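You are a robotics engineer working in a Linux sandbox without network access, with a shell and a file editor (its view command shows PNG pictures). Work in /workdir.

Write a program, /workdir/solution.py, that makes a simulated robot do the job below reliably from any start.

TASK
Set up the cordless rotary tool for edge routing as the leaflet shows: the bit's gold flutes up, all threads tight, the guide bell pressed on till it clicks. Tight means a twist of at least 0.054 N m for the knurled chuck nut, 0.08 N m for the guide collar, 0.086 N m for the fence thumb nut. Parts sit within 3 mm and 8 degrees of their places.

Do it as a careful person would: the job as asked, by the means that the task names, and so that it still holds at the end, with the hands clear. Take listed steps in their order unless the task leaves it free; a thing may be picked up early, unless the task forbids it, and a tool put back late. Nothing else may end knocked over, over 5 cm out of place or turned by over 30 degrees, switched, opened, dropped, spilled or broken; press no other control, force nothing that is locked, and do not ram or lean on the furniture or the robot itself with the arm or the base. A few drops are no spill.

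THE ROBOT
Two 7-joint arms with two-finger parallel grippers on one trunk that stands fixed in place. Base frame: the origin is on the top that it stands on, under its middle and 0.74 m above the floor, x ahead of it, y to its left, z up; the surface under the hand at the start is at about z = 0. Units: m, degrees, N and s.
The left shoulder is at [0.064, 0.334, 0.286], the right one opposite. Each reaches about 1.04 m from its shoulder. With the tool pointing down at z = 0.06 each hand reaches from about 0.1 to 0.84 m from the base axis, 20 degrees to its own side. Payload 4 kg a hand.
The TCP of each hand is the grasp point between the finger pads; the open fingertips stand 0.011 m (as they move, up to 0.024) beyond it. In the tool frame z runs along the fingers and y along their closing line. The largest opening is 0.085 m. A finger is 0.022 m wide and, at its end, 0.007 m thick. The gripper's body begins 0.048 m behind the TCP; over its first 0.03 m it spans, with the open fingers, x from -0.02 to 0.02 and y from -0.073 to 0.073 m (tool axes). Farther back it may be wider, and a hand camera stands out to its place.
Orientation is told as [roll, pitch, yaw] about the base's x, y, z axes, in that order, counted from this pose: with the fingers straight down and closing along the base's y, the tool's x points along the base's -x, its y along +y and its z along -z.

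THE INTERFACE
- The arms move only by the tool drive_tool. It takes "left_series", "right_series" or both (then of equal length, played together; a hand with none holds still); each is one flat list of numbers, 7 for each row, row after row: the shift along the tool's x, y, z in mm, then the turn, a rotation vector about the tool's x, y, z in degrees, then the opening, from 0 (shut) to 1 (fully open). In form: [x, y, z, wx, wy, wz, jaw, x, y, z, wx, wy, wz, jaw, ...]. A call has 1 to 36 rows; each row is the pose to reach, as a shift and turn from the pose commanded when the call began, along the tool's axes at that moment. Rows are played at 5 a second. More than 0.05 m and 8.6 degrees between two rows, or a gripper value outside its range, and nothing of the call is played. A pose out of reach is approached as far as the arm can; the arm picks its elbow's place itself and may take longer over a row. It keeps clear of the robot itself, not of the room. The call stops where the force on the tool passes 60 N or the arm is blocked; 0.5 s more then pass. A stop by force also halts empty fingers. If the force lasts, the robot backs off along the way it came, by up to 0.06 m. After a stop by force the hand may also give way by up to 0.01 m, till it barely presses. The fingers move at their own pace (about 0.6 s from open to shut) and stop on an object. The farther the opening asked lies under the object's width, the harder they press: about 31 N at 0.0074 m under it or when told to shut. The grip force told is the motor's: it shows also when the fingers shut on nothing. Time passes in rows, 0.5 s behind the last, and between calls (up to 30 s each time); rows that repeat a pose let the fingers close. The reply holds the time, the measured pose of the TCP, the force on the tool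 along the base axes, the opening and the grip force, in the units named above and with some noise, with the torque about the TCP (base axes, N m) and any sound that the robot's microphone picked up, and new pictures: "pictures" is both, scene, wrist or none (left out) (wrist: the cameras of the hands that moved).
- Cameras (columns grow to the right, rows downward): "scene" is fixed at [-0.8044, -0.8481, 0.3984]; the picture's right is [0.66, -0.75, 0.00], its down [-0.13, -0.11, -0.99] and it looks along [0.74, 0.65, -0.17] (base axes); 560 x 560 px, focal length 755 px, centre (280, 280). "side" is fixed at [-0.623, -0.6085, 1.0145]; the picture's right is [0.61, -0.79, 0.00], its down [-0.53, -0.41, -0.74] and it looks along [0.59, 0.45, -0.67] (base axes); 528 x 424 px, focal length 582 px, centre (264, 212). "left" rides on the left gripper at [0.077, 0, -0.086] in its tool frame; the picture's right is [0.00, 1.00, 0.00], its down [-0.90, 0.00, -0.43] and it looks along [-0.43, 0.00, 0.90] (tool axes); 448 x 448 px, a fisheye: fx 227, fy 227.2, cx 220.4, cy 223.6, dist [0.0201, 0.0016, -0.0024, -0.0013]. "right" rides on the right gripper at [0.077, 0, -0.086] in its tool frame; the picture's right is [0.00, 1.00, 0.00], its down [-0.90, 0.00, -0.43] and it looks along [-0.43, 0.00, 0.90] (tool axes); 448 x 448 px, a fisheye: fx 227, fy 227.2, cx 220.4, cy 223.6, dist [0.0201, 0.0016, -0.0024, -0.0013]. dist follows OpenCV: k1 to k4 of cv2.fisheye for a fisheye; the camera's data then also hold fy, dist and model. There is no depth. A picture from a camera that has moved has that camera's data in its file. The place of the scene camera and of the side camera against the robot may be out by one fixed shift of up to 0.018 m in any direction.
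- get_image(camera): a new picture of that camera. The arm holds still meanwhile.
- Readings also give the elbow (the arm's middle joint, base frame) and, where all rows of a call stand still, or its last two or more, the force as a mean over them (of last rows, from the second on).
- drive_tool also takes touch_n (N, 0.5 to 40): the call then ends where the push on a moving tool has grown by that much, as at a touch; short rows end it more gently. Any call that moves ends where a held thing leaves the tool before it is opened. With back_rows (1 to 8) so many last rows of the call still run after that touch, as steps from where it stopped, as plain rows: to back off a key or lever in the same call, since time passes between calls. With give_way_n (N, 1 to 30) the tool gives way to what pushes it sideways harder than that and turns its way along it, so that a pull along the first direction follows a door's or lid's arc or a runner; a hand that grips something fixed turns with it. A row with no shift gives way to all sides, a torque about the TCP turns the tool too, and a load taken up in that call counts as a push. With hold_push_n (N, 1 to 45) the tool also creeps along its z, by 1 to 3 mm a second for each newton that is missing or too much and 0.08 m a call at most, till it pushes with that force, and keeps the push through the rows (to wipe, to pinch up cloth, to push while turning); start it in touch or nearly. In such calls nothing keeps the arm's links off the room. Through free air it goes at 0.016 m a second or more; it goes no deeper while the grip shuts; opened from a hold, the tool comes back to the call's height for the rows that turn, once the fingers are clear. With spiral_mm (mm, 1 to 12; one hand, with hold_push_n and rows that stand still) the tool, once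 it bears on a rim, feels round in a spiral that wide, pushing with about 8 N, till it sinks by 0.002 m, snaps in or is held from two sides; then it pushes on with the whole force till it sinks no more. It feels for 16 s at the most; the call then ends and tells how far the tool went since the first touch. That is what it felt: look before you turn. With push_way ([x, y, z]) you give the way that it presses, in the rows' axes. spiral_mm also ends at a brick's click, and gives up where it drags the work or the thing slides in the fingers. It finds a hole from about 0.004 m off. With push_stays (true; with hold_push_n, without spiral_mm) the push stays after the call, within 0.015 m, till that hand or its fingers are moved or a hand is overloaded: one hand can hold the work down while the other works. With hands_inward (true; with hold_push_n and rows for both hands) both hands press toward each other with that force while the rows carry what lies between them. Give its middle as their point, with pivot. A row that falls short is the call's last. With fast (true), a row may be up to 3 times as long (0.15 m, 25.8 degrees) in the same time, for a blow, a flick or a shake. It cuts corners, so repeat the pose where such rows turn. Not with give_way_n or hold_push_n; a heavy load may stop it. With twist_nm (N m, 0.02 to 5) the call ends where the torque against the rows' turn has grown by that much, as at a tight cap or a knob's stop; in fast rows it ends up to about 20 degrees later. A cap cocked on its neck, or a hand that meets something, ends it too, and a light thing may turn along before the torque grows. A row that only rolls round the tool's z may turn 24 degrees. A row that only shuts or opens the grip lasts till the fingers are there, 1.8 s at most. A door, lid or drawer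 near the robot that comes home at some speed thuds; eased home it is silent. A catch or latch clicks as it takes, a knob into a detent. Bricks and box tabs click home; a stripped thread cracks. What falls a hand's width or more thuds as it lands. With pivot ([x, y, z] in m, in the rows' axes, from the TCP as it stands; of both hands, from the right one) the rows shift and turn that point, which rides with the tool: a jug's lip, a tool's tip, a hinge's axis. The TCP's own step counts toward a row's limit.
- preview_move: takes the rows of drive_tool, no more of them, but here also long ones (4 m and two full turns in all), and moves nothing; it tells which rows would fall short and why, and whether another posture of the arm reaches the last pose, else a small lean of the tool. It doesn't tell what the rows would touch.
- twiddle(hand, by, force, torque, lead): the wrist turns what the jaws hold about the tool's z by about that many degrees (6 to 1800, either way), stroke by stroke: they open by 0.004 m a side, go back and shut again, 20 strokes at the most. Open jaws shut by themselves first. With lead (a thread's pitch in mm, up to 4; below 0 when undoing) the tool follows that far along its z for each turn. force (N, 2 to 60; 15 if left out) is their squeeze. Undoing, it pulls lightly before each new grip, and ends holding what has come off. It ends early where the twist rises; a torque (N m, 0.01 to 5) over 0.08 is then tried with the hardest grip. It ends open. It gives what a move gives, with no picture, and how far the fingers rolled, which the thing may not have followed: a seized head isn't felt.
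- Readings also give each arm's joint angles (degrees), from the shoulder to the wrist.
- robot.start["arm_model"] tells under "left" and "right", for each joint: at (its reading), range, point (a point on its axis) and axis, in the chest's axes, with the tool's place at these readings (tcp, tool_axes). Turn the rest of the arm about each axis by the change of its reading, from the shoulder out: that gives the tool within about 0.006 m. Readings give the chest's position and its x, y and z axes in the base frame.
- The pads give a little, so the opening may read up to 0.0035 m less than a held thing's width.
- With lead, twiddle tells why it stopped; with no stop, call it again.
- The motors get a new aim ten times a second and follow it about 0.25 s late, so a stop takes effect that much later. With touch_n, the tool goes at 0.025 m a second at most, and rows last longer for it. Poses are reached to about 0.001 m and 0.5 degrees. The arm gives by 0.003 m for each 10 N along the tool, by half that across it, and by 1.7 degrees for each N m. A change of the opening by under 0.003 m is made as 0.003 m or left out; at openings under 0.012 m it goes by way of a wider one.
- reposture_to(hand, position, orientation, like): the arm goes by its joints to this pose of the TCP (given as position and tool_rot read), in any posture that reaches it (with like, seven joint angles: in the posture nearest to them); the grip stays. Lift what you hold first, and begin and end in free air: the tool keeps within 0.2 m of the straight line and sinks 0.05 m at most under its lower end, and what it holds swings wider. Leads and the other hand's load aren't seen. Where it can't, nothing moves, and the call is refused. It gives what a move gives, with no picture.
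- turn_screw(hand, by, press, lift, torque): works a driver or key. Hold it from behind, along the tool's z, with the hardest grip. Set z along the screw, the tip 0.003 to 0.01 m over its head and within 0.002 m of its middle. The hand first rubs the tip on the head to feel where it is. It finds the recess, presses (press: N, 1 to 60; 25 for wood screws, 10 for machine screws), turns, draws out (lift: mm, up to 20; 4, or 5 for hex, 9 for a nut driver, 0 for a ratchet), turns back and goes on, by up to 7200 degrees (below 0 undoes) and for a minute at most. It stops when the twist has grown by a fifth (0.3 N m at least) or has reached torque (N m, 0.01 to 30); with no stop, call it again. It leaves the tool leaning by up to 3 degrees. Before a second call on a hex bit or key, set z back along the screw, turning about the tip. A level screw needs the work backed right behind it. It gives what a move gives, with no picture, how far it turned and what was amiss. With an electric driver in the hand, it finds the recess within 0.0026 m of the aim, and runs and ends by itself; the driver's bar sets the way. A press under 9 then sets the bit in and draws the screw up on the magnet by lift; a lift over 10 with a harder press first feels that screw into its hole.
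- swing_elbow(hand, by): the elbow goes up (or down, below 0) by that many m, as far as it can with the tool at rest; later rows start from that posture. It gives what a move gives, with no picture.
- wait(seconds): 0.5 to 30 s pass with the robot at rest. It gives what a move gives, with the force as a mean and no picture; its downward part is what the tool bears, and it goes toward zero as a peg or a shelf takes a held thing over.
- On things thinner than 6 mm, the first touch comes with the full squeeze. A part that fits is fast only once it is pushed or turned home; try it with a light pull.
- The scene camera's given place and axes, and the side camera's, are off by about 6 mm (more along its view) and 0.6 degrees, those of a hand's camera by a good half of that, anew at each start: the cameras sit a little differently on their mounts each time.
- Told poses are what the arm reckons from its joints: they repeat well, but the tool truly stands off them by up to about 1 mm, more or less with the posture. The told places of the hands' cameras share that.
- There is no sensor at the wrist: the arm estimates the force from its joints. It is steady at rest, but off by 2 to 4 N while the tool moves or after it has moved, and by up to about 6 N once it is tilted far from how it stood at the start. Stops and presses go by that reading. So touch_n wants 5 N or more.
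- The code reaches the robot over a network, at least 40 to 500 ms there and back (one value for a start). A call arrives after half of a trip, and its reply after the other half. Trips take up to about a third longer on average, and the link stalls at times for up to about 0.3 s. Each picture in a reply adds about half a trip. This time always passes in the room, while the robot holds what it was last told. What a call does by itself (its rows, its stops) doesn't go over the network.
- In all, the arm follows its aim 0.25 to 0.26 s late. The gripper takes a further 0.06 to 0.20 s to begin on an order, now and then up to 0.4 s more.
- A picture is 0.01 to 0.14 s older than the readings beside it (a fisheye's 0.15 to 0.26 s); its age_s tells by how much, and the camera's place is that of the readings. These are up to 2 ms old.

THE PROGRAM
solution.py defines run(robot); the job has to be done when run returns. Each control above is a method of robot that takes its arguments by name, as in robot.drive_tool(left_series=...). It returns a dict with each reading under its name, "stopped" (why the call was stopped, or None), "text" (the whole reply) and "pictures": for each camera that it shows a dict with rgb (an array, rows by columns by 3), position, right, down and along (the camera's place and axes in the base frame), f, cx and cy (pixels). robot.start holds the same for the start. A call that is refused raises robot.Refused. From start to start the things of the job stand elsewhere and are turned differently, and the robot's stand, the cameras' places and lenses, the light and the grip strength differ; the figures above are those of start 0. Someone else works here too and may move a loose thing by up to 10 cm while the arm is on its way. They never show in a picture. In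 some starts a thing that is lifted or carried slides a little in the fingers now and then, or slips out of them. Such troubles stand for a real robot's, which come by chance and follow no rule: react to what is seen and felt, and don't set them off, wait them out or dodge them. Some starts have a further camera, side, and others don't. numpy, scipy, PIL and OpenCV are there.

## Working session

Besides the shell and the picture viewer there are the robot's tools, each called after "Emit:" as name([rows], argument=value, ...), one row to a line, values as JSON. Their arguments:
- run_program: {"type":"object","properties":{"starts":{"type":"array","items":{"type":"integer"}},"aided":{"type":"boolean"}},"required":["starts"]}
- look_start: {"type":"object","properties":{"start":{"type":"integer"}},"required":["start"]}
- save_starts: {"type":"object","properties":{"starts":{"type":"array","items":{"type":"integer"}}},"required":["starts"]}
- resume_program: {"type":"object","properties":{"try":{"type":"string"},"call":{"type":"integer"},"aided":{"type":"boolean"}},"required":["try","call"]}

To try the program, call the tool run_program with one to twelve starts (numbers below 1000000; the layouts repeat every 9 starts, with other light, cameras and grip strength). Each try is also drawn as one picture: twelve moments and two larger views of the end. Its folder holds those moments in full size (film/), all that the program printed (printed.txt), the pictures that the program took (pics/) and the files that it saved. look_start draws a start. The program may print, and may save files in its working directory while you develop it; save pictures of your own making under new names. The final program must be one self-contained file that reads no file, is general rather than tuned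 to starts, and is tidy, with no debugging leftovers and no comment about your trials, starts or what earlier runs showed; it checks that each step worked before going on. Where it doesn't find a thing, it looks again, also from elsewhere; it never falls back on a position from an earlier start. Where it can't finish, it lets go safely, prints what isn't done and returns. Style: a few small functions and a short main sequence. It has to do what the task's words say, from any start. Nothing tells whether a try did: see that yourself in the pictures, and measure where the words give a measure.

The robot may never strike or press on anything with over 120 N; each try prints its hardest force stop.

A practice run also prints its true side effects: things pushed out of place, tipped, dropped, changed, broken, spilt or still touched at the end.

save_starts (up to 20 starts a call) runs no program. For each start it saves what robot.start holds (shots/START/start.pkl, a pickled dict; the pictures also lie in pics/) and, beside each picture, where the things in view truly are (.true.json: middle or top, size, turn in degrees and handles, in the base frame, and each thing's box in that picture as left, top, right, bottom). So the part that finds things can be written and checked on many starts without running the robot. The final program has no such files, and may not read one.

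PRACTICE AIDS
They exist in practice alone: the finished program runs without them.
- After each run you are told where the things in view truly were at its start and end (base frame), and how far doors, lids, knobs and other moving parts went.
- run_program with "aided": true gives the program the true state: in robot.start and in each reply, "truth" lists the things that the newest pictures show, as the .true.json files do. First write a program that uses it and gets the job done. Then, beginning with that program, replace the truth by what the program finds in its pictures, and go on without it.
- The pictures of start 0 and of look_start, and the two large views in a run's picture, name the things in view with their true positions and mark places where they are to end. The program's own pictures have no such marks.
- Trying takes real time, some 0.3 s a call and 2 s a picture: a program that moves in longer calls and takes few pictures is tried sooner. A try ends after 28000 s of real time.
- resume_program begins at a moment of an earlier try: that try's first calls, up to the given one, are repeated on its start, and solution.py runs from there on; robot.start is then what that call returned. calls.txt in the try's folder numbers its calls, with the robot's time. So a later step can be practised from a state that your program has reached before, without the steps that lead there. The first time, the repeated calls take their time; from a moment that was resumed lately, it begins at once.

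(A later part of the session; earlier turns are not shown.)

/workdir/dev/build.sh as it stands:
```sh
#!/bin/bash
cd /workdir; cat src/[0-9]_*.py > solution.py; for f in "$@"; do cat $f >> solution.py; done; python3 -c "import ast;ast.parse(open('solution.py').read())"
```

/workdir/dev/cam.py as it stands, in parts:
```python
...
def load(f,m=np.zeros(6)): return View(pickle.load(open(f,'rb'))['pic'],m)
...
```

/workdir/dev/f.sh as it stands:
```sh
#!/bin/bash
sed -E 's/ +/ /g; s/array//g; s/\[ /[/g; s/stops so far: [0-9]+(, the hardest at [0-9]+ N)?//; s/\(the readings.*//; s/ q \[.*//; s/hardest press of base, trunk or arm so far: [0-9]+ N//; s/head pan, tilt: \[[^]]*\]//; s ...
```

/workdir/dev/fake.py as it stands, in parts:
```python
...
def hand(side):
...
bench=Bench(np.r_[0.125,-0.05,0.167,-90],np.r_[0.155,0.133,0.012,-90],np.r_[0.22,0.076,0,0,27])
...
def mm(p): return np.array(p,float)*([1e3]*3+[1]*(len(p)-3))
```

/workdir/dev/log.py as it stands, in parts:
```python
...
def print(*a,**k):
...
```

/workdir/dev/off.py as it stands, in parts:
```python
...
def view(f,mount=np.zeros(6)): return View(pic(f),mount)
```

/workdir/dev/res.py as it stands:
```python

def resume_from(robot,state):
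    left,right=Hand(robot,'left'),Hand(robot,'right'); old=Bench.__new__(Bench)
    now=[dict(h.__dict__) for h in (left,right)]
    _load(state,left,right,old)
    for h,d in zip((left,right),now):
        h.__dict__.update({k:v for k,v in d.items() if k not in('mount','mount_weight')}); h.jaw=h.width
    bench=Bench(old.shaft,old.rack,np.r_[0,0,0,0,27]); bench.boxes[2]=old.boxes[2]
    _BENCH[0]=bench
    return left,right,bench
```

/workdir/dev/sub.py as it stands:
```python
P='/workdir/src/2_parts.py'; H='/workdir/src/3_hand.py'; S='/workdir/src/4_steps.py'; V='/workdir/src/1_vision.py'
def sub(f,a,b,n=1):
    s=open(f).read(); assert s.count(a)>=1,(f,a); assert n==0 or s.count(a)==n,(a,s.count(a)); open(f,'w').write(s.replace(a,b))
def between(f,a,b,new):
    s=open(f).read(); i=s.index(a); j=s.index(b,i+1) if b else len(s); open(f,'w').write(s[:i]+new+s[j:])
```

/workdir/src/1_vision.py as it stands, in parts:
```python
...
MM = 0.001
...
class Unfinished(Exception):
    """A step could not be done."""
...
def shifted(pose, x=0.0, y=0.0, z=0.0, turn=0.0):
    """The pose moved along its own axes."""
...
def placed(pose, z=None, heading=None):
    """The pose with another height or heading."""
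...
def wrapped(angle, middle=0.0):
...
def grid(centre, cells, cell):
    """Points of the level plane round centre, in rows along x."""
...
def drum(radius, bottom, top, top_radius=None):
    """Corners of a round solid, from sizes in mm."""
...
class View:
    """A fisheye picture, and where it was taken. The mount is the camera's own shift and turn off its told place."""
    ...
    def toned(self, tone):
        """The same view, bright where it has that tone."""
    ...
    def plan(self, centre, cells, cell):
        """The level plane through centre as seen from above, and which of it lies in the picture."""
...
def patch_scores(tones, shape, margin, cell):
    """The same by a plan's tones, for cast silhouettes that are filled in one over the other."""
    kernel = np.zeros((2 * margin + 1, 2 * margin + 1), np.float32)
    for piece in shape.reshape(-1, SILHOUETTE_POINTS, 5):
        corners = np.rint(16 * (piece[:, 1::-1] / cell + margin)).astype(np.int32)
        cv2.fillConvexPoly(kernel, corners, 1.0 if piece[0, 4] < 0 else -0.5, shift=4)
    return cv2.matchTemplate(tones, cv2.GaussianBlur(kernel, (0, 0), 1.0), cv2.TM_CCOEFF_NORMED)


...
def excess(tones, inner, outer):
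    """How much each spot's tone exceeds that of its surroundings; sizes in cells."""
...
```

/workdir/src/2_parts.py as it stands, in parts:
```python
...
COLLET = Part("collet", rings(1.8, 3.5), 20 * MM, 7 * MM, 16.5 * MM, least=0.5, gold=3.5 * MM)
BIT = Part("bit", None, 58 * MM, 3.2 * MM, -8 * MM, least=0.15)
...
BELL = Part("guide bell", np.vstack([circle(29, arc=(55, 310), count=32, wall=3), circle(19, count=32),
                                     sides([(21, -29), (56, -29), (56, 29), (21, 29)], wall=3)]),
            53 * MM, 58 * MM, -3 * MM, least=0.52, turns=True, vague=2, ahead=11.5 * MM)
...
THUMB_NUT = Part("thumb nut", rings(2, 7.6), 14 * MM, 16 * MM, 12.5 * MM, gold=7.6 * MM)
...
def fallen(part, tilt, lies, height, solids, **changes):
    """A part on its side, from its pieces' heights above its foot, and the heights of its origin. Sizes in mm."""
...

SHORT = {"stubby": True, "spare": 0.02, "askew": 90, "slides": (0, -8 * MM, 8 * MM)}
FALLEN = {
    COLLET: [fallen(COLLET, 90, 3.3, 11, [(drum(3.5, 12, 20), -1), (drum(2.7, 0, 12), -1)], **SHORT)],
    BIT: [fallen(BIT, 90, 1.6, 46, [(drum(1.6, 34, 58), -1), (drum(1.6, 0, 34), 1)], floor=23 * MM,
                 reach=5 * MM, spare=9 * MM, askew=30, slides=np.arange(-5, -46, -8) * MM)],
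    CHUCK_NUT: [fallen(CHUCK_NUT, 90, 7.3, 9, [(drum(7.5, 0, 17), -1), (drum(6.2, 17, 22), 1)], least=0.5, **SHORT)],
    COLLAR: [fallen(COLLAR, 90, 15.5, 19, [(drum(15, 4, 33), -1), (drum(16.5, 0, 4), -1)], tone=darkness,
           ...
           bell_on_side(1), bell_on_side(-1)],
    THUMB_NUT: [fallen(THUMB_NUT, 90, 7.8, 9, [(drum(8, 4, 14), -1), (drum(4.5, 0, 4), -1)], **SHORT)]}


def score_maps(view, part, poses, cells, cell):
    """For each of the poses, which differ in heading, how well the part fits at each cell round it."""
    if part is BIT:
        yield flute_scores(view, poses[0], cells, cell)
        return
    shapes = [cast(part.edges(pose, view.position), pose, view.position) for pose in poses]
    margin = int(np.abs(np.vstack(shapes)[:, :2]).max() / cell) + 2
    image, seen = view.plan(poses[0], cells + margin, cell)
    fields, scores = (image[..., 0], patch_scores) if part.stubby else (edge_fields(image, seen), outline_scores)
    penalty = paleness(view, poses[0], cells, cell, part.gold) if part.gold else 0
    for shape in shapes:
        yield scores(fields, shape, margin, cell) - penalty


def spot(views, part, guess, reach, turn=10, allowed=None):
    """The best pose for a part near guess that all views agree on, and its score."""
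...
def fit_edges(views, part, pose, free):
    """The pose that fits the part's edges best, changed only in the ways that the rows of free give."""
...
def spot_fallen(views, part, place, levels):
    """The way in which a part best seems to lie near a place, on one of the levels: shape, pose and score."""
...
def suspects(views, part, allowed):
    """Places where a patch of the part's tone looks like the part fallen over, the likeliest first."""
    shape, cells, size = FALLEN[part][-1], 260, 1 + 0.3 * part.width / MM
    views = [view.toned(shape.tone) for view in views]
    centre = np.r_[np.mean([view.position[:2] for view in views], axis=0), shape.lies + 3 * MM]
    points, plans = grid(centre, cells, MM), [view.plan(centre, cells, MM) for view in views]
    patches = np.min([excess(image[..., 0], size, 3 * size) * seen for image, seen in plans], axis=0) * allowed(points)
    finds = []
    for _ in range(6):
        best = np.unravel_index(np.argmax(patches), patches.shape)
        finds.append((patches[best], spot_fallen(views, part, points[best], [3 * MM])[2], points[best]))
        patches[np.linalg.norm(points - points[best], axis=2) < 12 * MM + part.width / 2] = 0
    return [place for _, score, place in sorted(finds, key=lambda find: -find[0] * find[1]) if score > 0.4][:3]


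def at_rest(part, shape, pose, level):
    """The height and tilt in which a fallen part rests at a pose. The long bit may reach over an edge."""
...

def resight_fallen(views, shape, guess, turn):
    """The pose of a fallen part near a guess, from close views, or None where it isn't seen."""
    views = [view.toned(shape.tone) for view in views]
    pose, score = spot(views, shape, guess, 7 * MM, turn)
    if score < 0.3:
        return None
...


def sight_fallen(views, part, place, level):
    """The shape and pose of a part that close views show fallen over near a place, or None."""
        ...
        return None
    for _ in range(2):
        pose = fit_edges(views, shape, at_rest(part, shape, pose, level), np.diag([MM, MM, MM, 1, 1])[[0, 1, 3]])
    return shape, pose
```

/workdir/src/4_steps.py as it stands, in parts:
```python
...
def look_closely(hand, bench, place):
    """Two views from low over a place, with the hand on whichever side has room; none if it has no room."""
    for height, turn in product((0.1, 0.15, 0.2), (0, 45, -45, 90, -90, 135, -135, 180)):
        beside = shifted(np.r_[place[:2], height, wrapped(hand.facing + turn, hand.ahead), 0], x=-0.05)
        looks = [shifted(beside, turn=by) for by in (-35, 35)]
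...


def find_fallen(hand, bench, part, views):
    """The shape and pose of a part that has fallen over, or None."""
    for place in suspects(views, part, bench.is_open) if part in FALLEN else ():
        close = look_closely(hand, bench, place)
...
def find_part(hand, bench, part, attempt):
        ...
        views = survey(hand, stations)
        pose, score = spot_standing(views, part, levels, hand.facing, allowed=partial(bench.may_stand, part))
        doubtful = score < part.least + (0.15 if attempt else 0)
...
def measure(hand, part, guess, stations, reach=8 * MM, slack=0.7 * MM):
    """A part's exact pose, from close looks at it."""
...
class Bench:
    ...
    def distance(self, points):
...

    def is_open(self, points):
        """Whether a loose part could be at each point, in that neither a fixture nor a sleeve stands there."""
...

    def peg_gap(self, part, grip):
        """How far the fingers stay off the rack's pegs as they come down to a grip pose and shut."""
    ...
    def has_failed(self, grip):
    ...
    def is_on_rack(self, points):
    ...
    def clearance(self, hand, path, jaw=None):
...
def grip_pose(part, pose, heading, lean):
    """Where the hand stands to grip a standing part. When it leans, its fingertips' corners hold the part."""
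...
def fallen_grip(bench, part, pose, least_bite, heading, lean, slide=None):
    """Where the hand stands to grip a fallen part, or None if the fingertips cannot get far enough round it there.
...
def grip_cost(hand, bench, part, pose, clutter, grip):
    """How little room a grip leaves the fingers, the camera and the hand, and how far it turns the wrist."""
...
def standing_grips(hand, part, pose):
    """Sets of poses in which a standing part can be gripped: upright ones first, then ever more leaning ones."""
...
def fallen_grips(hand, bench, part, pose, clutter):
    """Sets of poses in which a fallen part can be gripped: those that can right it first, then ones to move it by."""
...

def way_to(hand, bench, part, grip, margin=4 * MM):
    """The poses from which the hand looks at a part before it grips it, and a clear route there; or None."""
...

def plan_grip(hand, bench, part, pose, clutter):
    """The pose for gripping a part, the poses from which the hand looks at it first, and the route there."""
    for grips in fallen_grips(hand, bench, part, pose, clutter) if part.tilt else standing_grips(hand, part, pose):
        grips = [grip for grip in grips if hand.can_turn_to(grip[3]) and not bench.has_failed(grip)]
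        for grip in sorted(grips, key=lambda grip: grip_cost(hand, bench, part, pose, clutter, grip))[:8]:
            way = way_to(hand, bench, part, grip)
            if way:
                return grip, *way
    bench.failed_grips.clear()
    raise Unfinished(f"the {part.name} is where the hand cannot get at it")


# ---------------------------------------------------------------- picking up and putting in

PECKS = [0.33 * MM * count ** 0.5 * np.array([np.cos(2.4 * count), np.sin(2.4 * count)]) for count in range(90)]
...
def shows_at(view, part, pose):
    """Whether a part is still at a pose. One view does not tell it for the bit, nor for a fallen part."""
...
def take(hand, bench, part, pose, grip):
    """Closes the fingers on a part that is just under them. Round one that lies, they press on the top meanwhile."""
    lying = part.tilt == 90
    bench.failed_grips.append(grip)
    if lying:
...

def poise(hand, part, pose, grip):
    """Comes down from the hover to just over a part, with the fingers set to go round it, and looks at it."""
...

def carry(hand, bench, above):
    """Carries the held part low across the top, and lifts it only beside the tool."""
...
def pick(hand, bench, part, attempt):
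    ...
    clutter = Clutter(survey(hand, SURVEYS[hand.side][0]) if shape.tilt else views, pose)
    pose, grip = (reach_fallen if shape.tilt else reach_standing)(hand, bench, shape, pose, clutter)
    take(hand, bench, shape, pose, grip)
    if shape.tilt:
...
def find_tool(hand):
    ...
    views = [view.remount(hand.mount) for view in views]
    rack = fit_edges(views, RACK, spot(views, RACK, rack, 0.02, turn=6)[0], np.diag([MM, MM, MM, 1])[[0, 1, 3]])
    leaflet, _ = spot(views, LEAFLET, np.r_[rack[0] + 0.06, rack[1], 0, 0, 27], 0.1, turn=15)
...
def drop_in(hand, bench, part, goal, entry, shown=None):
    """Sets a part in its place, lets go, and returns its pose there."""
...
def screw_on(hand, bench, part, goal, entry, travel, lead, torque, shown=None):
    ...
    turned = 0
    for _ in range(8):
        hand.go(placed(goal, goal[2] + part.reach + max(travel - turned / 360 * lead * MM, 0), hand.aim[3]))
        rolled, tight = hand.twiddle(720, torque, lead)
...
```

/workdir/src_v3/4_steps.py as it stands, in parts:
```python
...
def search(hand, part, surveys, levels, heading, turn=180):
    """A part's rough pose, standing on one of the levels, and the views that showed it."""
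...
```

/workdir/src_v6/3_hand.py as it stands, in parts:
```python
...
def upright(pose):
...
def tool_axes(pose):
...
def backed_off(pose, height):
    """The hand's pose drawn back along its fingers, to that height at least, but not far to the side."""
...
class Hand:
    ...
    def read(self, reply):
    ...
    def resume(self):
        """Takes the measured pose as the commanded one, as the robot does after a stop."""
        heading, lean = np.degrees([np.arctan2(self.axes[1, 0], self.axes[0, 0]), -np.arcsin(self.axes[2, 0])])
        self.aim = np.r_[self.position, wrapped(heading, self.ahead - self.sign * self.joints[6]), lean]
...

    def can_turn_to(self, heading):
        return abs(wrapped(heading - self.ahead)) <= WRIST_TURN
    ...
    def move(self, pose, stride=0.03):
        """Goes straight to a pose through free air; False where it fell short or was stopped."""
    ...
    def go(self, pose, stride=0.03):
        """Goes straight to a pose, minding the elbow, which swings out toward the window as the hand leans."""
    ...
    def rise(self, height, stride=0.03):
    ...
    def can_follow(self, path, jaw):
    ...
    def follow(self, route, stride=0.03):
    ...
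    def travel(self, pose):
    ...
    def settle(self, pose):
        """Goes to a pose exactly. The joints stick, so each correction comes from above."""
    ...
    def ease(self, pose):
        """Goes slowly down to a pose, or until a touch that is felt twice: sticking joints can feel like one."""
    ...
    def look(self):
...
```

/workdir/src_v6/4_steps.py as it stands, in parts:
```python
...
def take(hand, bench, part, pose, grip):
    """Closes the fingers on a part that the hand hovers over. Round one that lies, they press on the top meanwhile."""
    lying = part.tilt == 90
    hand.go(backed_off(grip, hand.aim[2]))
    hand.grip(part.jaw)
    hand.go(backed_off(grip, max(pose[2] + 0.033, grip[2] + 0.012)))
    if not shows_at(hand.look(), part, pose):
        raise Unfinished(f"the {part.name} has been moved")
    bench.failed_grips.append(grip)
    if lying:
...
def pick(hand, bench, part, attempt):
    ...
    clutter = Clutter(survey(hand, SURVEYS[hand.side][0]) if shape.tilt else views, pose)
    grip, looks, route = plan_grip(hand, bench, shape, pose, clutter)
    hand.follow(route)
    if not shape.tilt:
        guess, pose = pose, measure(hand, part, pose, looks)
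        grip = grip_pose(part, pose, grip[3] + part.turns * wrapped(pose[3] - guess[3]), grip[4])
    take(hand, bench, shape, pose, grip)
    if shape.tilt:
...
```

View /workdir/dev/a.png

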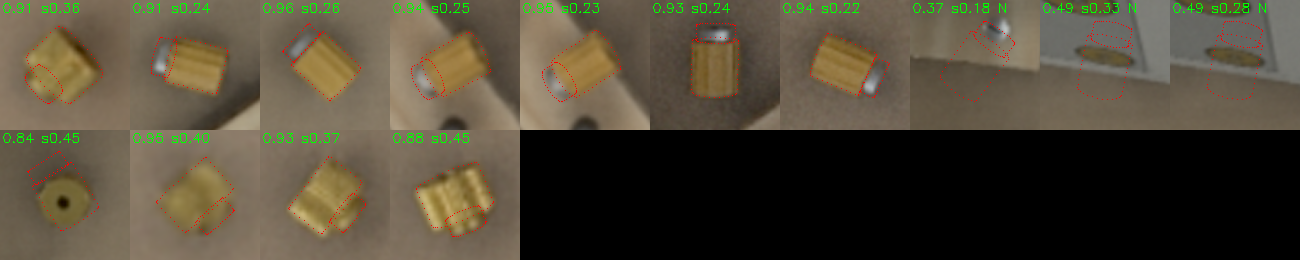

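```bash
cd /workdir; python3 - <<'E'
exec(open('dev/sub.py').read())
between(S,'def poise(','def carry(','')
sub(S,'''    """Closes the fingers on a part that is just under them. Round one that lies, they press on the top meanwhile."""
    lying = part.tilt == 90
''','''    """Closes the fingers on a part that the hand hovers over. Round one that lies, they press on the top meanwhile."""
    lying = part.tilt == 90
    hand.go(backed_off(grip, hand.aim[2]))
    hand.grip(part.jaw)
    hand.go(backed_off(grip, max(pose[2] + 0.033, grip[2] + 0.012)))
    if not shows_at(hand.look(), part, pose):
        raise Unfinished(f"the {part.name} has been moved")
''')
sub(S,'''    pose, grip = (reach_fallen if shape.tilt else reach_standing)(hand, bench, shape, pose, clutter)
''','''    grip, looks, route = plan_grip(hand, bench, shape, pose, clutter)
    hand.follow(route)
    if not shape.tilt:
        guess, pose = pose, measure(hand, part, pose, looks)
        grip = grip_pose(part, pose, grip[3] + part.turns * wrapped(pose[3] - guess[3]), grip[4])
''')
between(P,'def resight_fallen','def sight_fallen','')
sub(P,'''    for _ in range(2):
        pose = fit_edges(views, shape, at_rest(part, shape, pose, level), np.diag([MM, MM, MM, 1, 1])[[0, 1, 3]])
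''','''    for _ in range(2):
        pose = at_rest(part, shape, pose, level)
        pose = spot(views, shape, pose, 6 * MM, turn=30)[0] if shape.stubby else fit_edges(views, shape, pose, IN_PLAN)
''')
sub(P,'''def score_maps(''','''IN_PLAN = np.diag([MM, MM, MM, 1, 1])[[0, 1, 3]]  # the ways in which a pose can change on a level plane


def score_maps(''')
sub(P,'''**SHORT)]}


IN_PLAN''','''**SHORT)]}
IN_PLAN''')
sub(S,'np.diag([MM, MM, MM, 1])[[0, 1, 3]])','IN_PLAN[:, :4])')
sub(V,'''    return cv2.matchTemplate(tones, cv2.GaussianBlur(kernel, (0, 0), 1.0), cv2.TM_CCOEFF_NORMED)''','''    return cv2.matchTemplate(tones, cv2.GaussianBlur(kernel, (0, 0), 1.0), cv2.TM_CCOEFF_NORMED).clip(0) ** 2''')
sub(P,'''(drum(6.2, 17, 22), 1)], least=0.5, **SHORT)''','''(drum(6.2, 17, 22), 1)], **SHORT)''')
sub(P,'SHORT = {"stubby": True,','SHORT = {"stubby": True, "least": 0.45,')
# zone
sub(H,'''    def can_turn_to(''','''    def works_at(self, points):
        """Whether each point on the top is far enough from the arm's own foot for it to work there."""
        return np.linalg.norm((points - self.shoulder)[..., :2], axis=-1) > 0.28

    def can_turn_to(''')
sub(S,'suspects(views, part, bench.is_open)','suspects(views, part, partial(bench.may_be, hand, None))')
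sub(S,'allowed=partial(bench.may_stand, part))','allowed=partial(bench.may_be, hand, part))')
between(S,'    def is_open(','    def peg_gap','''    def may_be(self, hand, standing, points):
        """Whether a part that a hand can fetch could be at each point, standing or (with None for it) fallen."""
        beside = [np.linalg.norm((points - sleeve)[..., :2], axis=-1) > 7 * MM for sleeve in self.pegs[:2]]
        free = np.all([self.distance(np.minimum(points, [1, 1, 0.02])) > MM, hand.works_at(points), *beside], axis=0)
        return self.is_on_rack(points) & (standing in (COLLET, BIT)) | free & (standing is not BIT)

''')
# second tier
between(S,'def plan_grip(','# ---------------------------------------------------------------- picking','''def plan_grip(hand, bench, part, pose, clutter):
    """The pose for gripping a part, the poses from which the hand looks at it first, and the route there."""
    choices = fallen_grips(hand, bench, part, pose, clutter) if part.tilt else standing_grips(hand, part, pose)
    for margin, grips in product((4 * MM, -MM), choices):  # the spheres round the hand have some room to spare
        grips = [grip for grip in grips if hand.can_turn_to(grip[3]) and not bench.has_failed(grip)]
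        for grip in sorted(grips, key=lambda grip: grip_cost(hand, bench, part, pose, clutter, grip))[:8]:
            way = way_to(hand, bench, part, grip, margin)
            if way:
                return grip, *way
    bench.failed_grips.clear()
    raise Unfinished(f"the {part.name} is where the hand cannot get at it")


''')
sub(S,'def way_to(hand, bench, part, grip, margin=4 * MM):','def way_to(hand, bench, part, grip, margin):')
sub(H,'''        heading, lean = np.degrees([np.arctan2(self.axes[1, 0], self.axes[0, 0]), -np.arcsin(self.axes[2, 0])])''','''        heading, lean = np.degrees(np.arctan2([self.axes[0, 1], -self.axes[2, 0]], -np.diag(self.axes)[1:]))''')
E
sed -n '/DROP #409/,$p' runs/049_start7/log.txt | dev/f.sh 170 | head -8; grep -n "" runs/049_start8/calls.txt | sed -n '268,272p'; ls runs/049_start8/*.state
cat > /tmp/c2.py <<'E'
exec(open('/workdir/dev/fake.py').read())
h=hand('left')
for p in ([0,0,0,-100,30],[0,0,0,20,-100],[0,0,0,-200,0]):
    h.axes=tool_axes(p); h.joints=[0]*6+[h.ahead-p[3]]; h.resume(); print(h.aim[3:])
sh=FALLEN[BELL][0]
E
python3 /tmp/c2.py
```

```text
DROP #409 guide bell leg 0 from [169.36 -176.11 82.9 -91.85]
 shut 0.0 [168.4 -187.3 110.2] [-0.3, 0.0, 0.0]
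 TRUE moved guide bell [147 -257 26] yaw -46.0 tilt 52
Trying again: the guide bell slipped out of the fingers.
 spot #428 guide bell 2 [251.64 -114.5 53 27 ] 0.39
 suspects #428 guide bell [([145.43, -258.07, 29 ])]
 sight_fallen #437 guide bell [145.43 -258.07 29 ] (52, 0.0, ([150.5 , -260.52, 47.6 , -45.11, 52 ]))
Trying again: the guide bell is where the hand cannot get at it.
268:268 355.9 s drive_tool
269:269 357.5 s drive_tool
270:270 358.2 s drive_tool
271:271 359.8 s drive_tool
272:272 359.9 s preview_move
runs/049_start8/s163.state
runs/049_start8/s42.state
[-100.   30.]
[  20. -100.]
[-200.   -0.]
```

```bash
cd /workdir; cat > dev/e2.py <<'E'

def _run(robot):
    left,right,bench=resume_from(robot,'/workdir/runs/049_start8/s163.state')
    h=right; place=np.r_[0.09,0.142,0.0046]
    for lean,slide,squeeze,press in ((27,-5,0,4),(12,-17,0,4),(0,-17,0,4),(0,-17,0.0018,4),(27,-5,0.0018,4),(27,-5,0,0),(0,-17,0,9),(27,-5,0,9)):
        h.rise(0.1); h.go(upright(h.aim)); h.grip(0.085)
        found=sight_fallen(look_closely(h,bench,place),BIT,place,bench.level)
        if not found: print('CASE lost'); break
        shape,pose=found; place=shifted(placed(pose,0.0046),x=-0.01)[:3]
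        g=fallen_grip(bench,shape,pose,0,wrapped(pose[3],h.ahead),lean or 0.01,slide*MM)
        h.grip(shape.jaw); h.go(backed_off(g,0.08)); h.go(backed_off(g,0.04)); h.settle(shifted(g,z=5*MM)); h.ease(shifted(g,z=-6*MM))
        if press: h.move(shifted(h.aim,z=-press*MM))
        h.grip(squeeze); out=[h.width,h.position[2],h.push]; base=shifted(placed(h.aim,g[2]))
        for z in (0,3,6,12,20):
            h.move(shifted(base,z=z*MM),0.003); out.append(round(h.width*1e3,1))
        for k in range(3):
            h.read(robot.wait(seconds=4)); out.append(round(h.width*1e3,1))
        print('CASE',lean,slide,squeeze,press,out,h.reply['right_grasp_force'])
        h.move(shifted(base,z=MM),0.005); h.grip(shape.jaw)
    print('Done')
E
dev/build.sh dev/log.py dev/res.py dev/e2.py
```

```text
(no output)
```

Emit:
resume_program(try="049_start8", call=270, aided=true)

```text
start 8: the program ran to its end; ended at 483 s after 80 calls; force stops 0; side effects: none; picture: runs/050_start8/film.png
truly, at the start (base frame, m): collet middle [0.155, 0.08, 0.023], turned -90.0 degrees; fluted trimming bit middle [0.155, 0.13, 0.041], turned -90.0 degrees; edge fence middle [0.28, -0.203, 0.009], turned -76.0 degrees; knurled chuck nut middle [0.148, 0.156, 0.023], turned -91.0 degrees; guide collar middle [0.055, 0.103, 0.017], turned -70.0 degrees; guide bell middle [0.178, -0.221, 0.036], turned -92.0 degrees; fence thumb nut middle [0.093, -0.186, 0.007], turned -108.0 degrees; fence thumb nut middle [-0.025, -0.122, 0.007], turned -112.0 degrees; edge guide leaflet middle [0.303, 0.159, 0.133], turned -96.0 degrees; cordless rotary tool middle [0.125, -0.05, 0.087], turned -90.0 degrees
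truly, at the end (base frame, m): collet middle [0.125, -0.05, 0.165], turned 66.0 degrees; fluted trimming bit middle [0.107, 0.239, 0.002], turned 77.0 degrees; edge fence middle [0.28, -0.203, 0.009], turned -76.0 degrees; knurled chuck nut middle [0.148, 0.156, 0.023], turned -91.0 degrees; guide collar middle [0.055, 0.103, 0.017], turned -70.0 degrees; guide bell middle [0.178, -0.221, 0.036], turned -92.0 degrees; fence thumb nut middle [0.093, -0.186, 0.007], turned -108.0 degrees; fence thumb nut middle [-0.025, -0.122, 0.007], turned -112.0 degrees; edge guide leaflet middle [0.303, 0.159, 0.133], turned -96.0 degrees; cordless rotary tool middle [0.125, -0.05, 0.087], turned -90.0 degrees; blue t-shirt middle [0.064, 0.567, 0.032], its own corners (two of the hem, then the upper outer ends) [[0.059, 0.646, 0.001], [0.068, 0.574, 0.001], [-0.034, 0.517, 0.001], [0.141, 0.622, 0.001]], the middle of its top edge [0.042, 0.483, 0.005], 20% lying open
Done
```

```bash
cd /workdir; grep -h "CASE\|Trace\|Error" runs/050_*/log.txt | sed 's/np.float64//g'
```

```text
CASE 27 -5 0 4 [0.0027, (0.0257), 9.9, 2.7, 2.7, 2.7, 2.7, 2.7, 2.7, 2.7, 2.7] 17.8
CASE 12 -17 0 4 [0.0, (0.0249), 9.5, 0.0, 0.0, 0.0, 0.0, 0.0, 0.0, 0.0, 0.0] 31.7
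CASE lost
```

```bash
cd /workdir; cat > dev/e2.py <<'E'

def _run(robot):
    left,right,bench=resume_from(robot,'/workdir/runs/049_start8/s163.state')
    try: drop_in(right,bench,BIT,placed(bench.shaft,bench.shaft[2]+45*MM),entry=21*MM)
    except Unfinished as e: print('Not done',e)
    else: print('Done')
E
dev/build.sh dev/log.py dev/res.py dev/e2.py
```

```text
(no output)
```

Emit:
resume_program(try="049_start8", call=270, aided=true)

```text
start 8: the program ran to its end; ended at 1674 s after 781 calls; force stops 0; side effects: none; picture: runs/051_start8/film.png
truly, at the start (base frame, m): collet middle [0.155, 0.08, 0.023], turned -90.0 degrees; fluted trimming bit middle [0.155, 0.13, 0.041], turned -90.0 degrees; edge fence middle [0.28, -0.203, 0.009], turned -76.0 degrees; knurled chuck nut middle [0.148, 0.156, 0.023], turned -91.0 degrees; guide collar middle [0.055, 0.103, 0.017], turned -70.0 degrees; guide bell middle [0.178, -0.221, 0.036], turned -92.0 degrees; fence thumb nut middle [0.093, -0.186, 0.007], turned -108.0 degrees; fence thumb nut middle [-0.025, -0.122, 0.007], turned -112.0 degrees; edge guide leaflet middle [0.303, 0.159, 0.133], turned -96.0 degrees; cordless rotary tool middle [0.125, -0.05, 0.087], turned -90.0 degrees
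truly, at the end (base frame, m): collet middle [0.125, -0.05, 0.165], turned 66.0 degrees; fluted trimming bit middle [0.108, 0.239, 0.002], turned -115.0 degrees; edge fence middle [0.28, -0.203, 0.009], turned -76.0 degrees; knurled chuck nut middle [0.15, 0.171, 0.023], turned -91.0 degrees; guide collar middle [0.055, 0.103, 0.017], turned -70.0 degrees; guide bell middle [0.178, -0.221, 0.036], turned -92.0 degrees; fence thumb nut middle [0.093, -0.186, 0.007], turned -108.0 degrees; fence thumb nut middle [-0.025, -0.122, 0.007], turned -112.0 degrees; cordless rotary tool middle [0.125, -0.05, 0.087], turned -90.0 degrees; edge guide leaflet middle [0.303, 0.159, 0.133], turned -96.0 degrees; scrap tray middle [0.115, -0.52, 0.015], turned -90.0 degrees; blue t-shirt middle [0.064, 0.567, 0.032], its own corners (two of the hem, then the upper outer ends) [[0.059, 0.646, 0.001], [0.068, 0.574, 0.001], [-0.034, 0.517, 0.001], [0.141, 0.622, 0.001]], the middle of its top edge [0.042, 0.483, 0.005], 20% lying open
Not done the bit could not be put in its place
```

```bash
cd /workdir; cat runs/051_*/log.txt | dev/f.sh 130 | grep -v "suspects\|spot\|settle\|ease\|SHORT\|lower" | sed 's/fluted trimming //; s/stopped in row.*left the.*/LEFT/' | head -40; grep -c lower runs/051_*/log.txt
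```

```text
 sight_fallen #22 bit [89.9 141.21 4.6 ] (90, 0.0, ([83.36, 142.64, 1.6 , 171.01, 90 ]))
 plan bit [78.42 143.42 26.38 171.01 27 ] [171.00710364658323]
 shut 0.0027 [78.8 144.6 25.9] [-3.3, -0.6, 7.6]
 hold bit 90 [6.87 -0 23.8 ] lean -63.0
 ! #48 t=434 r [78.9 143 29 ] [-2.9, -1.5, 0.9] w 0.0 LEFT
Trying again: the bit slipped out of the fingers.
 TRUE moved bit [101 141 2] yaw -99.0 tilt 90
 sight_fallen #74 bit [88.86 142.87 4.6 ] (90, 0.0, ([83.82, 143.8 , 1.6 , 171.3 , 90 ]))
 plan bit [78.88 144.56 26.38 171.3 27 ] [171.3014116761584]
 shut 0.0027 [78.7 145.7 25.9] [-3.5, -2.6, 8.3]
 hold bit 90 [6.3 -0 24.07] lean -63.0
 ! #102 t=512 r [78.6 144.6 31.7] [-1.8, -1.3, 0.7] w 0.0 LEFT
Trying again: the bit slipped out of the fingers.
 sight_fallen #126 bit [88.15 142.46 4.6 ] (90, 0.0, ([83.19, 143.41, 1.6 , 170.62, 90 ]))
 plan bit [78.26 144.22 26.38 170.62 27 ] [170.61828478425883]
 TRUE moved bit [108 239 2] yaw -115.0 tilt 90
 shut 0.0 [77.9 143.6 25.9] [-3.0, -2.8, 9.2]
Trying again: the fingers missed the bit.
 sight_fallen #178 bit [143.16 159.73 4.6 ] None
 sight_fallen #205 bit [144.59 153.9 4.6 ] None
 sight_fallen #225 bit [147.2 156.49 4.6 ] None
Trying again: the bit is nowhere to be seen.
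 sight_fallen #253 bit [296.75 -176.62 4.6 ] None
 sight_fallen #264 bit [143.75 154.38 4.6 ] (90, 0.0, ([135.31, 145.05, 13.6 , 92.15, 90 ]))
 plan bit [135.31 145.05 38.17 92.15 -17 ] [92.15058358588868]
 TRUE moved knurled chuck nut [149 158 23] yaw -91.0 tilt 0
Trying again: something is in the way beside the bit.
 TRUE moved knurled chuck nut [149 163 23] yaw -91.0 tilt 0
 sight_fallen #320 bit [301.59 -175.65 4.6 ] None
 sight_fallen #341 bit [148.65 166.85 4.6 ] None
 sight_fallen #352 bit [135.65 137.85 4.6 ] (90, 0.0, ([135.22, 132.82, 13.6 , 92.48, 90 ]))
 plan bit [136.26 108.84 38.17 92.48 17 ] [92.47931164548203]
 shut 0.0 [135.9 109.5 37 ] [-1.4, -3.0, 9.9]
Trying again: the fingers missed the bit.
 sight_fallen #410 bit [148 164.3 4.6] None
 sight_fallen #428 bit [144.56 167.04 4.6 ] (90, 0.0, ([135.46, 154.99, 13.6 , 92.33, 90 ]))
 plan bit [135.46 154.99 38.17 92.33 -17 ] [92.33066592404589]
 TRUE moved knurled chuck nut [149 166 23] yaw -91.0 tilt 0
Trying again: something is in the way beside the bit.
 TRUE moved knurled chuck nut [150 171 23] yaw -91.0 tilt 0
0
```

```bash
cd /workdir; cat > /tmp/t4.py <<'E'
exec(open('/workdir/dev/fake.py').read())
import json,glob,re
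def pic(f):
    d=json.load(open(f[:-4]+'.json')); d['rgb']=cv2.imread(f)[:,:,::-1].copy(); return d
out=[]
for d in ['/workdir/runs/049_start8','/workdir/runs/049_start0']:
    L=open(d+'/log.txt').read().split('\n'); mount=np.zeros(6)
    calls=[l.split() for l in open(d+'/calls.txt')]; imgs=[int(c[0]) for c in calls if c[-1]=='get_image']
    files=sorted(glob.glob(d+'/pics/*_*.png'),key=lambda f:int(f.split('/')[-1].split('_')[0])); files=[f for f in files if int(f.split('/')[-1].split('_')[0])>0]
    n=0
    for l in L:
        m=re.search(r'mount \[(.*?)\] \[(.*?)\]',l)
        if m: mount=np.r_[np.array(m[1].split(),float)*MM,np.radians(np.array(m[2].split(),float))]
        m=re.search(r'(sight_fallen|suspects) #(\d+) bit \[(.*?)\]',l)
        if not m: continue
        k=int(np.argmin([abs(i-int(m[2])) for i in imgs])); vs=[View(pic(f),mount) for f in files[k-1:k+1]]
        if m[1]=='suspects':
            if d.endswith('8') and 420<int(m[2])<530:
                ims=[v.plan(np.r_[0.13,0.17,0.003],110,MM)[0].clip(0,255).astype(np.uint8)[::-1,::-1,::-1] for v in vs]; out.append(np.vstack(ims))
            continue
        n+=1
        if n>(9 if d.endswith('8') else 1): continue
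        place=np.array(m[3].split(),float)*MM
        sh,pose,sc=spot_fallen([v.toned(goldness) for v in vs],BIT,place,(0,0.006,0.012)); print(mm(pose)[:2],round(float(sc),2),end='; ')
cv2.imwrite('/workdir/dev/a.png',cv2.resize(np.hstack(out),None,fx=1.3,fy=1.3))
E
python3 /tmp/t4.py
```

```text
[101.4  24. ] 0.85; [ 83.8 142.6] 0.93; [ 83.2 142.6] 0.93; [ 83.8 142.7] 0.93; [ 292.2 -177.1] 0.46; [ 292.5 -176.1] 0.45; [141.8 155.7] 0.45; [134.4 169.6] 0.52; [141.6 156. ] 0.46; [207.5  88.9] 0.83; 
```

View /workdir/dev/a.png

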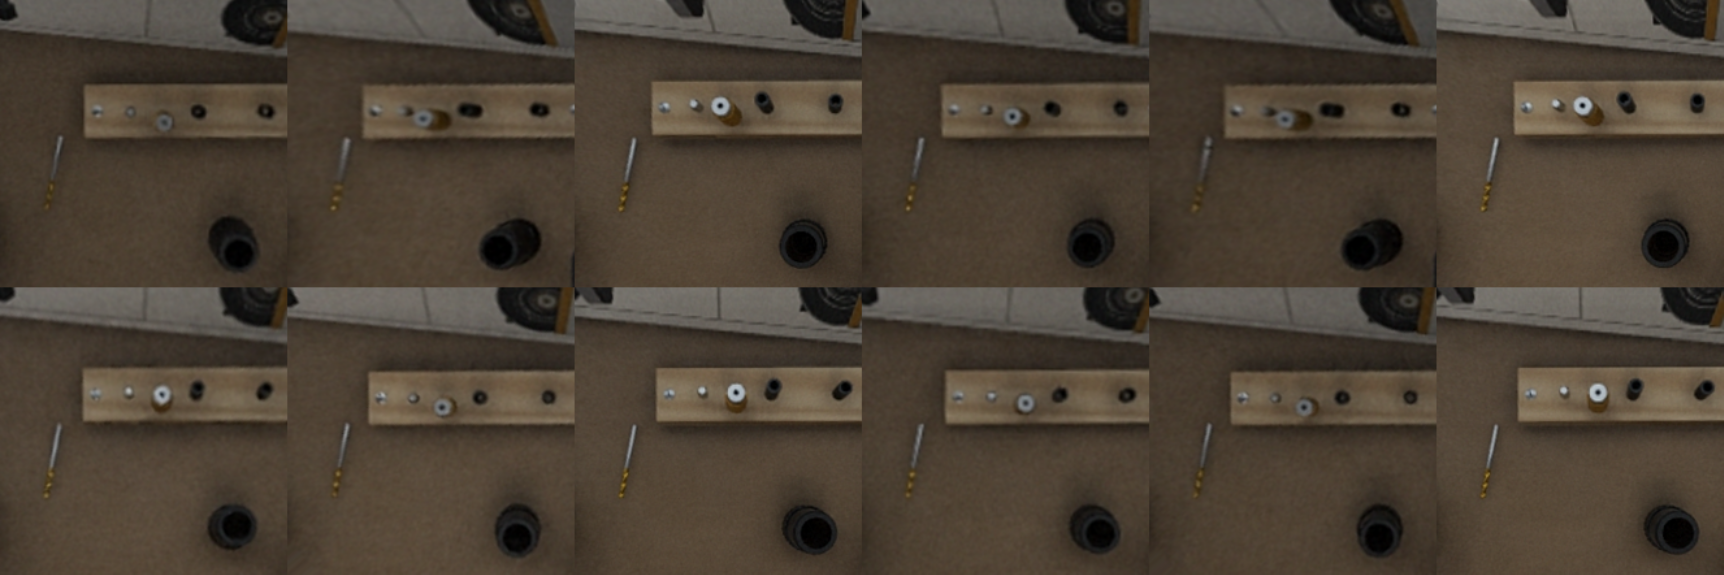

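```bash
cd /workdir; cat > /tmp/t5.py <<'E'
exec(open('/workdir/dev/fake.py').read())
import json,glob,re,time
def pic(f):
    d=json.load(open(f[:-4]+'.json')); d['rgb']=cv2.imread(f)[:,:,::-1].copy(); return d
names={p.name:p for p in FALLEN}
def cands(views,part,allowed):
    shape, cells, size = FALLEN[part][-1], 260, 1 + 0.3 * part.width / MM
    views = [view.toned(shape.tone) for view in views]
    centre = np.r_[np.mean([view.position[:2] for view in views], axis=0), shape.lies + 3 * MM]
    points, plans = grid(centre, cells, MM), [view.plan(centre, cells, MM) for view in views]
    patches = np.min([excess(image[..., 0], size, 3 * size) * seen for image, seen in plans], axis=0) * allowed(points)
    finds = []
    for _ in range(10):
        best = np.unravel_index(np.argmax(patches), patches.shape)
        finds.append((patches[best], spot_fallen(views, part, points[best], [3 * MM])[2], points[best]))
        patches[np.linalg.norm(points - points[best], axis=2) < 12 * MM + part.width / 2] = 0
    return finds
for d,ns in (('049_start8',(223,440,470,490)),('049_start6',(965,1150)),('046_start8',None),('046_start5',None)):
    d='/workdir/runs/'+d
    L=open(d+'/log.txt').read().split('\n'); mount=np.zeros(6)
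    calls=[l.split() for l in open(d+'/calls.txt')]; imgs=[int(c[0]) for c in calls if c[-1]=='get_image']
    files=sorted(glob.glob(d+'/pics/*_*.png'),key=lambda f:int(f.split('/')[-1].split('_')[0])); files=[f for f in files if int(f.split('/')[-1].split('_')[0])>0]
    cnt=0
    for l in L:
        m=re.search(r'mount \[(.*?)\] \[(.*?)\]',l)
        if m: mount=np.r_[np.array(m[1].split(),float)*MM,np.radians(np.array(m[2].split(),float))]
        m=re.search(r'suspects #(\d+) (.*?) \[',l)
        if not m or names[m[2]] is BELL: continue
        n=int(m[1])
        if ns and not any(abs(n-x)<9 for x in ns): continue
        cnt+=1
        if not ns and cnt>1: continue
        part=names[m[2]]; k=int(np.argmin([abs(i-n) for i in imgs])); vs=[View(pic(f),mount) for f in files[k-1:k+1]]
        h=hand('left' if part is THUMB_NUT else 'right'); t=time.time()
        f=cands(vs,part,partial(bench.may_be,h,None))
        print(part.name,n,'%.0fs'%(time.time()-t),' '.join('%d,%d:%d/%.2f'%(*p[:2]*1e3,a,s) for a,s,p in f))
E
python3 /tmp/t5.py
```

```text
bit 224 11s 147,156:60/0.50 106,28:59/0.80 213,68:47/0.27 95,20:44/0.78 210,26:39/0.28 135,55:12/0.61 135,107:12/0.61 135,93:11/0.58 135,123:11/0.62 135,138:10/0.62
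bit 435 11s 210,66:35/0.30 93,241:33/0.83 208,27:28/0.27 80,245:13/0.83 150,162:10/0.35 -15,51:10/0.26 -79,-17:10/0.26 55,-15:10/0.31 41,37:8/0.27 -36,39:8/0.25
bit 443 10s 301,-176:61/0.44 208,31:37/0.30 84,242:32/0.74 208,73:24/0.26 97,238:16/0.74 318,-197:11/0.26 53,-13:10/0.29 56,7:9/0.29 54,99:9/0.24 147,153:8/0.30
bit 474 11s 146,156:59/0.52 82,242:52/0.91 96,239:46/0.91 214,67:41/0.27 209,26:37/0.30 134,110:11/0.62 134,83:10/0.59 216,14:10/0.28 135,133:10/0.60 134,63:10/0.62
bit 494 11s 210,69:37/0.31 84,244:36/0.79 207,25:32/0.30 97,240:24/0.79 143,159:16/0.52 -17,52:12/0.28 65,-42:11/0.26 51,279:11/0.26 24,292:9/0.27 33,45:9/0.29
thumb nut 966 2s 176,-472:47/0.32 76,-150:45/0.75 37,-486:43/0.39 97,-473:36/0.24 60,-474:36/0.33 156,-471:34/0.24 117,-472:31/0.24 181,-492:23/0.23 182,-512:19/0.23 63,-502:17/0.53
thumb nut 1149 2s 37,-486:48/0.41 59,-175:47/0.64 174,-472:46/0.32 60,-474:35/0.33 154,-471:34/0.26 105,-473:34/0.26 85,-474:31/0.27 125,-472:31/0.25 183,-490:24/0.29 182,-510:19/0.24
chuck nut 285 5s 212,22:47/0.68 113,50:43/0.80 214,67:38/0.40 77,-54:11/0.14 49,268:10/0.11 39,49:9/0.10 56,-12:9/0.15 116,341:8/0.18 171,-32:8/0.18 22,59:8/0.10
bit 250 11s 167,177:59/0.33 175,24:42/0.85 188,19:30/0.85 135,124:13/0.65 136,148:13/0.61 135,110:12/0.65 136,166:11/0.59 135,89:11/0.65 136,191:10/0.55 92,139:9/0.25
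```

```bash
cd /workdir; python3 - <<'E'
exec(open('dev/sub.py').read())
sub(P,'reach=5 * MM, spare=9 * MM, askew=30, slides=np.arange(-5, -46, -8) * MM)','least=0.7, spare=9 * MM, askew=30, slides=np.arange(0, -41, -8) * MM)')
sub(P,'    for _ in range(6):\n        best','    for _ in range(8):\n        best')
sub(S,'''    for height, turn in product((0.1, 0.15, 0.2), (0, 45, -45, 90, -90, 135, -135, 180)):
        beside = shifted(np.r_[place[:2], height, wrapped(hand.facing + turn, hand.ahead), 0], x=-0.05)''','''    for height, back, turn in product((0.1, 0.15, 0.2), (0.05, 0.11), (0, 45, -45, 90, -90, 135, -135, 180)):
        beside = shifted(np.r_[place[:2], height, wrapped(hand.facing + turn, hand.ahead), 0], x=-back)''')
E
cat > dev/e2.py <<'E'

def _run(robot):
    left,right,bench=resume_from(robot,'/workdir/runs/049_start8/s163.state')
    h=right; h.rise(0.29); h.travel(np.r_[0.125,-0.05,0.27,180])
    ok={}
    for lean in (-104,-90,-76,76,90):
        for hd in range(-70,231,15):
            path=[np.r_[0.125,-0.05,z,hd,lean] for z in (0.27,0.19)]
            if bench.clearance(h,path)>0.015 and h.can_follow([upright(path[0]),*path],h.jaw): ok.setdefault(lean,[]).append(hd)
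    print('CASE',ok)
    for lean in ok:
        hd=min(ok[lean],key=lambda x:abs(x-180)); p=np.r_[0.125,-0.05,0.27,hd,lean]
        try:
            h.go(upright(p)); h.go(p); h.go(placed(p,0.22)); print('CASE',lean,hd,h.q,h.elbow,h.reply['t']); robot.wait(seconds=30)
            h.go(p); h.go(upright(p)); print('CASE back',h.q)
        except Unfinished as e: print('CASE',e); break
    print('Done')
E
dev/build.sh dev/log.py dev/res.py dev/e2.py
```

```text
(no output)
```

Emit:
resume_program(try="049_start8", call=270)

```text
start 8: the program ran to its end; ended at 379 s after 30 calls; force stops 0; side effects: none; picture: runs/052_start8/film.png
truly, at the start (base frame, m): collet middle [0.155, 0.08, 0.023], turned -90.0 degrees; fluted trimming bit middle [0.155, 0.13, 0.041], turned -90.0 degrees; edge fence middle [0.28, -0.203, 0.009], turned -76.0 degrees; knurled chuck nut middle [0.148, 0.156, 0.023], turned -91.0 degrees; guide collar middle [0.055, 0.103, 0.017], turned -70.0 degrees; guide bell middle [0.178, -0.221, 0.036], turned -92.0 degrees; fence thumb nut middle [0.093, -0.186, 0.007], turned -108.0 degrees; fence thumb nut middle [-0.025, -0.122, 0.007], turned -112.0 degrees; edge guide leaflet middle [0.303, 0.159, 0.133], turned -96.0 degrees; cordless rotary tool middle [0.125, -0.05, 0.087], turned -90.0 degrees
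truly, at the end (base frame, m): fluted trimming bit middle [0.1, 0.14, 0.002], turned -99.0 degrees; edge fence middle [0.28, -0.203, 0.009], turned -76.0 degrees; knurled chuck nut middle [0.148, 0.156, 0.023], turned -91.0 degrees; guide collar middle [0.055, 0.103, 0.017], turned -70.0 degrees; guide bell middle [0.178, -0.221, 0.036], turned -92.0 degrees; fence thumb nut middle [0.093, -0.186, 0.007], turned -108.0 degrees; fence thumb nut middle [-0.025, -0.122, 0.007], turned -112.0 degrees; cordless rotary tool middle [0.125, -0.05, 0.087], turned -90.0 degrees; edge guide leaflet middle [0.303, 0.159, 0.133], turned -96.0 degrees; blue t-shirt middle [0.064, 0.567, 0.032], its own corners (two of the hem, then the upper outer ends) [[0.059, 0.646, 0.001], [0.068, 0.574, 0.001], [-0.034, 0.517, 0.001], [0.141, 0.622, 0.001]], the middle of its top edge [0.042, 0.483, 0.005], 20% lying open
Done
```

```bash
cd /workdir; grep -h "CASE\|Trace\|Error\|leant" runs/052_*/log.txt | sed 's/np.float64//g' | cut -c1-400; grep -h "cannot follow" runs/052_*/log.txt | sed -E 's/.*\] +//' | sed -E 's/[0-9]+/N/g' | sort | uniq -c | sort -rn | head -4
```

```text
CASE {-104: [125, 140], -90: [125, 140], -76: [125, 140]}
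    ! #29 t=378 r [123.7 -47.7 268.7] [3.9, 0.9, 4.4] w 0.0129 the right upper arm leant on something, up to 139 N | hardest press of base, trunk or arm so far: 138 N | stops so far: 1 | stopped in row 2 (right hand): the arm was blocked (upper arm on something outside); the commanded pose is
    ! #30 t=379 r [124.9 -49.8 270. ] [2.3, 4.4, 3.4] w 0.0129 the right upper arm leant on something, up to 42 N | hardest press of base, trunk or arm so far: 138 N | stops so far: 1
CASE the right hand could not get to its place
      7 
      5 row N, N (row N: joint N at its end (N is at the shoulder); short by N.N m and N.N degrees; no cle
      4 row N, N, N (row N: joint N, N at its end (N is at the shoulder); short by N.N m and N.N degrees;
      4 row N, N (row N: joint N at its end (N is at the shoulder); short by N.N m and N.N degrees; no clear
```

```bash
cd /workdir; grep -v "cannot follow" runs/052_*/log.txt | cut -c1-250 | tail -6; tail -14 runs/052_start8/calls.txt | tr '\n' ';'; ls runs/052_start8 runs/052_start8/film; python3 - <<'E'
import cv2,glob,numpy as np
f=sorted(glob.glob('/workdir/runs/052_start8/film/*'))[-3:]
cv2.imwrite('/workdir/dev/a.png',np.hstack([cv2.imread(x)[:,100:540] for x in f]))
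E
```

```text
    ! #29 t=378 r [123.7 -47.7 268.7] [3.9, 0.9, 4.4] w 0.0129 the right upper arm leant on something, up to 139 N | hardest press of base, trunk or arm so far: 138 N | stops so far: 1 | stopped in row 2 (right hand): the arm was blocked (upper arm o
  SHORT [ 125.  -50.  270.  140. -104.] [123.7 -47.7 268.7] [6.0, 49.8, -12.7, 131.6, -54.1, 85.3, 175.3]
    ! #30 t=379 r [124.9 -49.8 270. ] [2.3, 4.4, 3.4] w 0.0129 the right upper arm leant on something, up to 42 N | hardest press of base, trunk or arm so far: 138 N | stops so far: 1
CASE the right hand could not get to its place
Done
maxrss MB 93 cpu 1
287 367.7 s preview_move;288 367.8 s preview_move;289 367.9 s preview_move;290 368.1 s preview_move;291 369.7 s drive_tool;292 370.7 s drive_tool;293 371.7 s drive_tool;294 372.7 s drive_tool;295 373.7 s drive_tool;296 374.6 s drive_tool;297 376.0 s swing_elbow;298 377.0 s drive_tool;299 378.3 s drive_tool;300 379.1 s drive_tool;runs/052_start8:
calls.txt
film
film.png
log.txt
printed.txt
solution.py

runs/052_start8/film:
00_357s.png
01_357s.png
02_357s.png
03_377s.png
04_377s.png
05_377s.png
06_377s.png
07_377s.png
08_377s.png
09_379s.png
10_379s.png
11_379s.png
```

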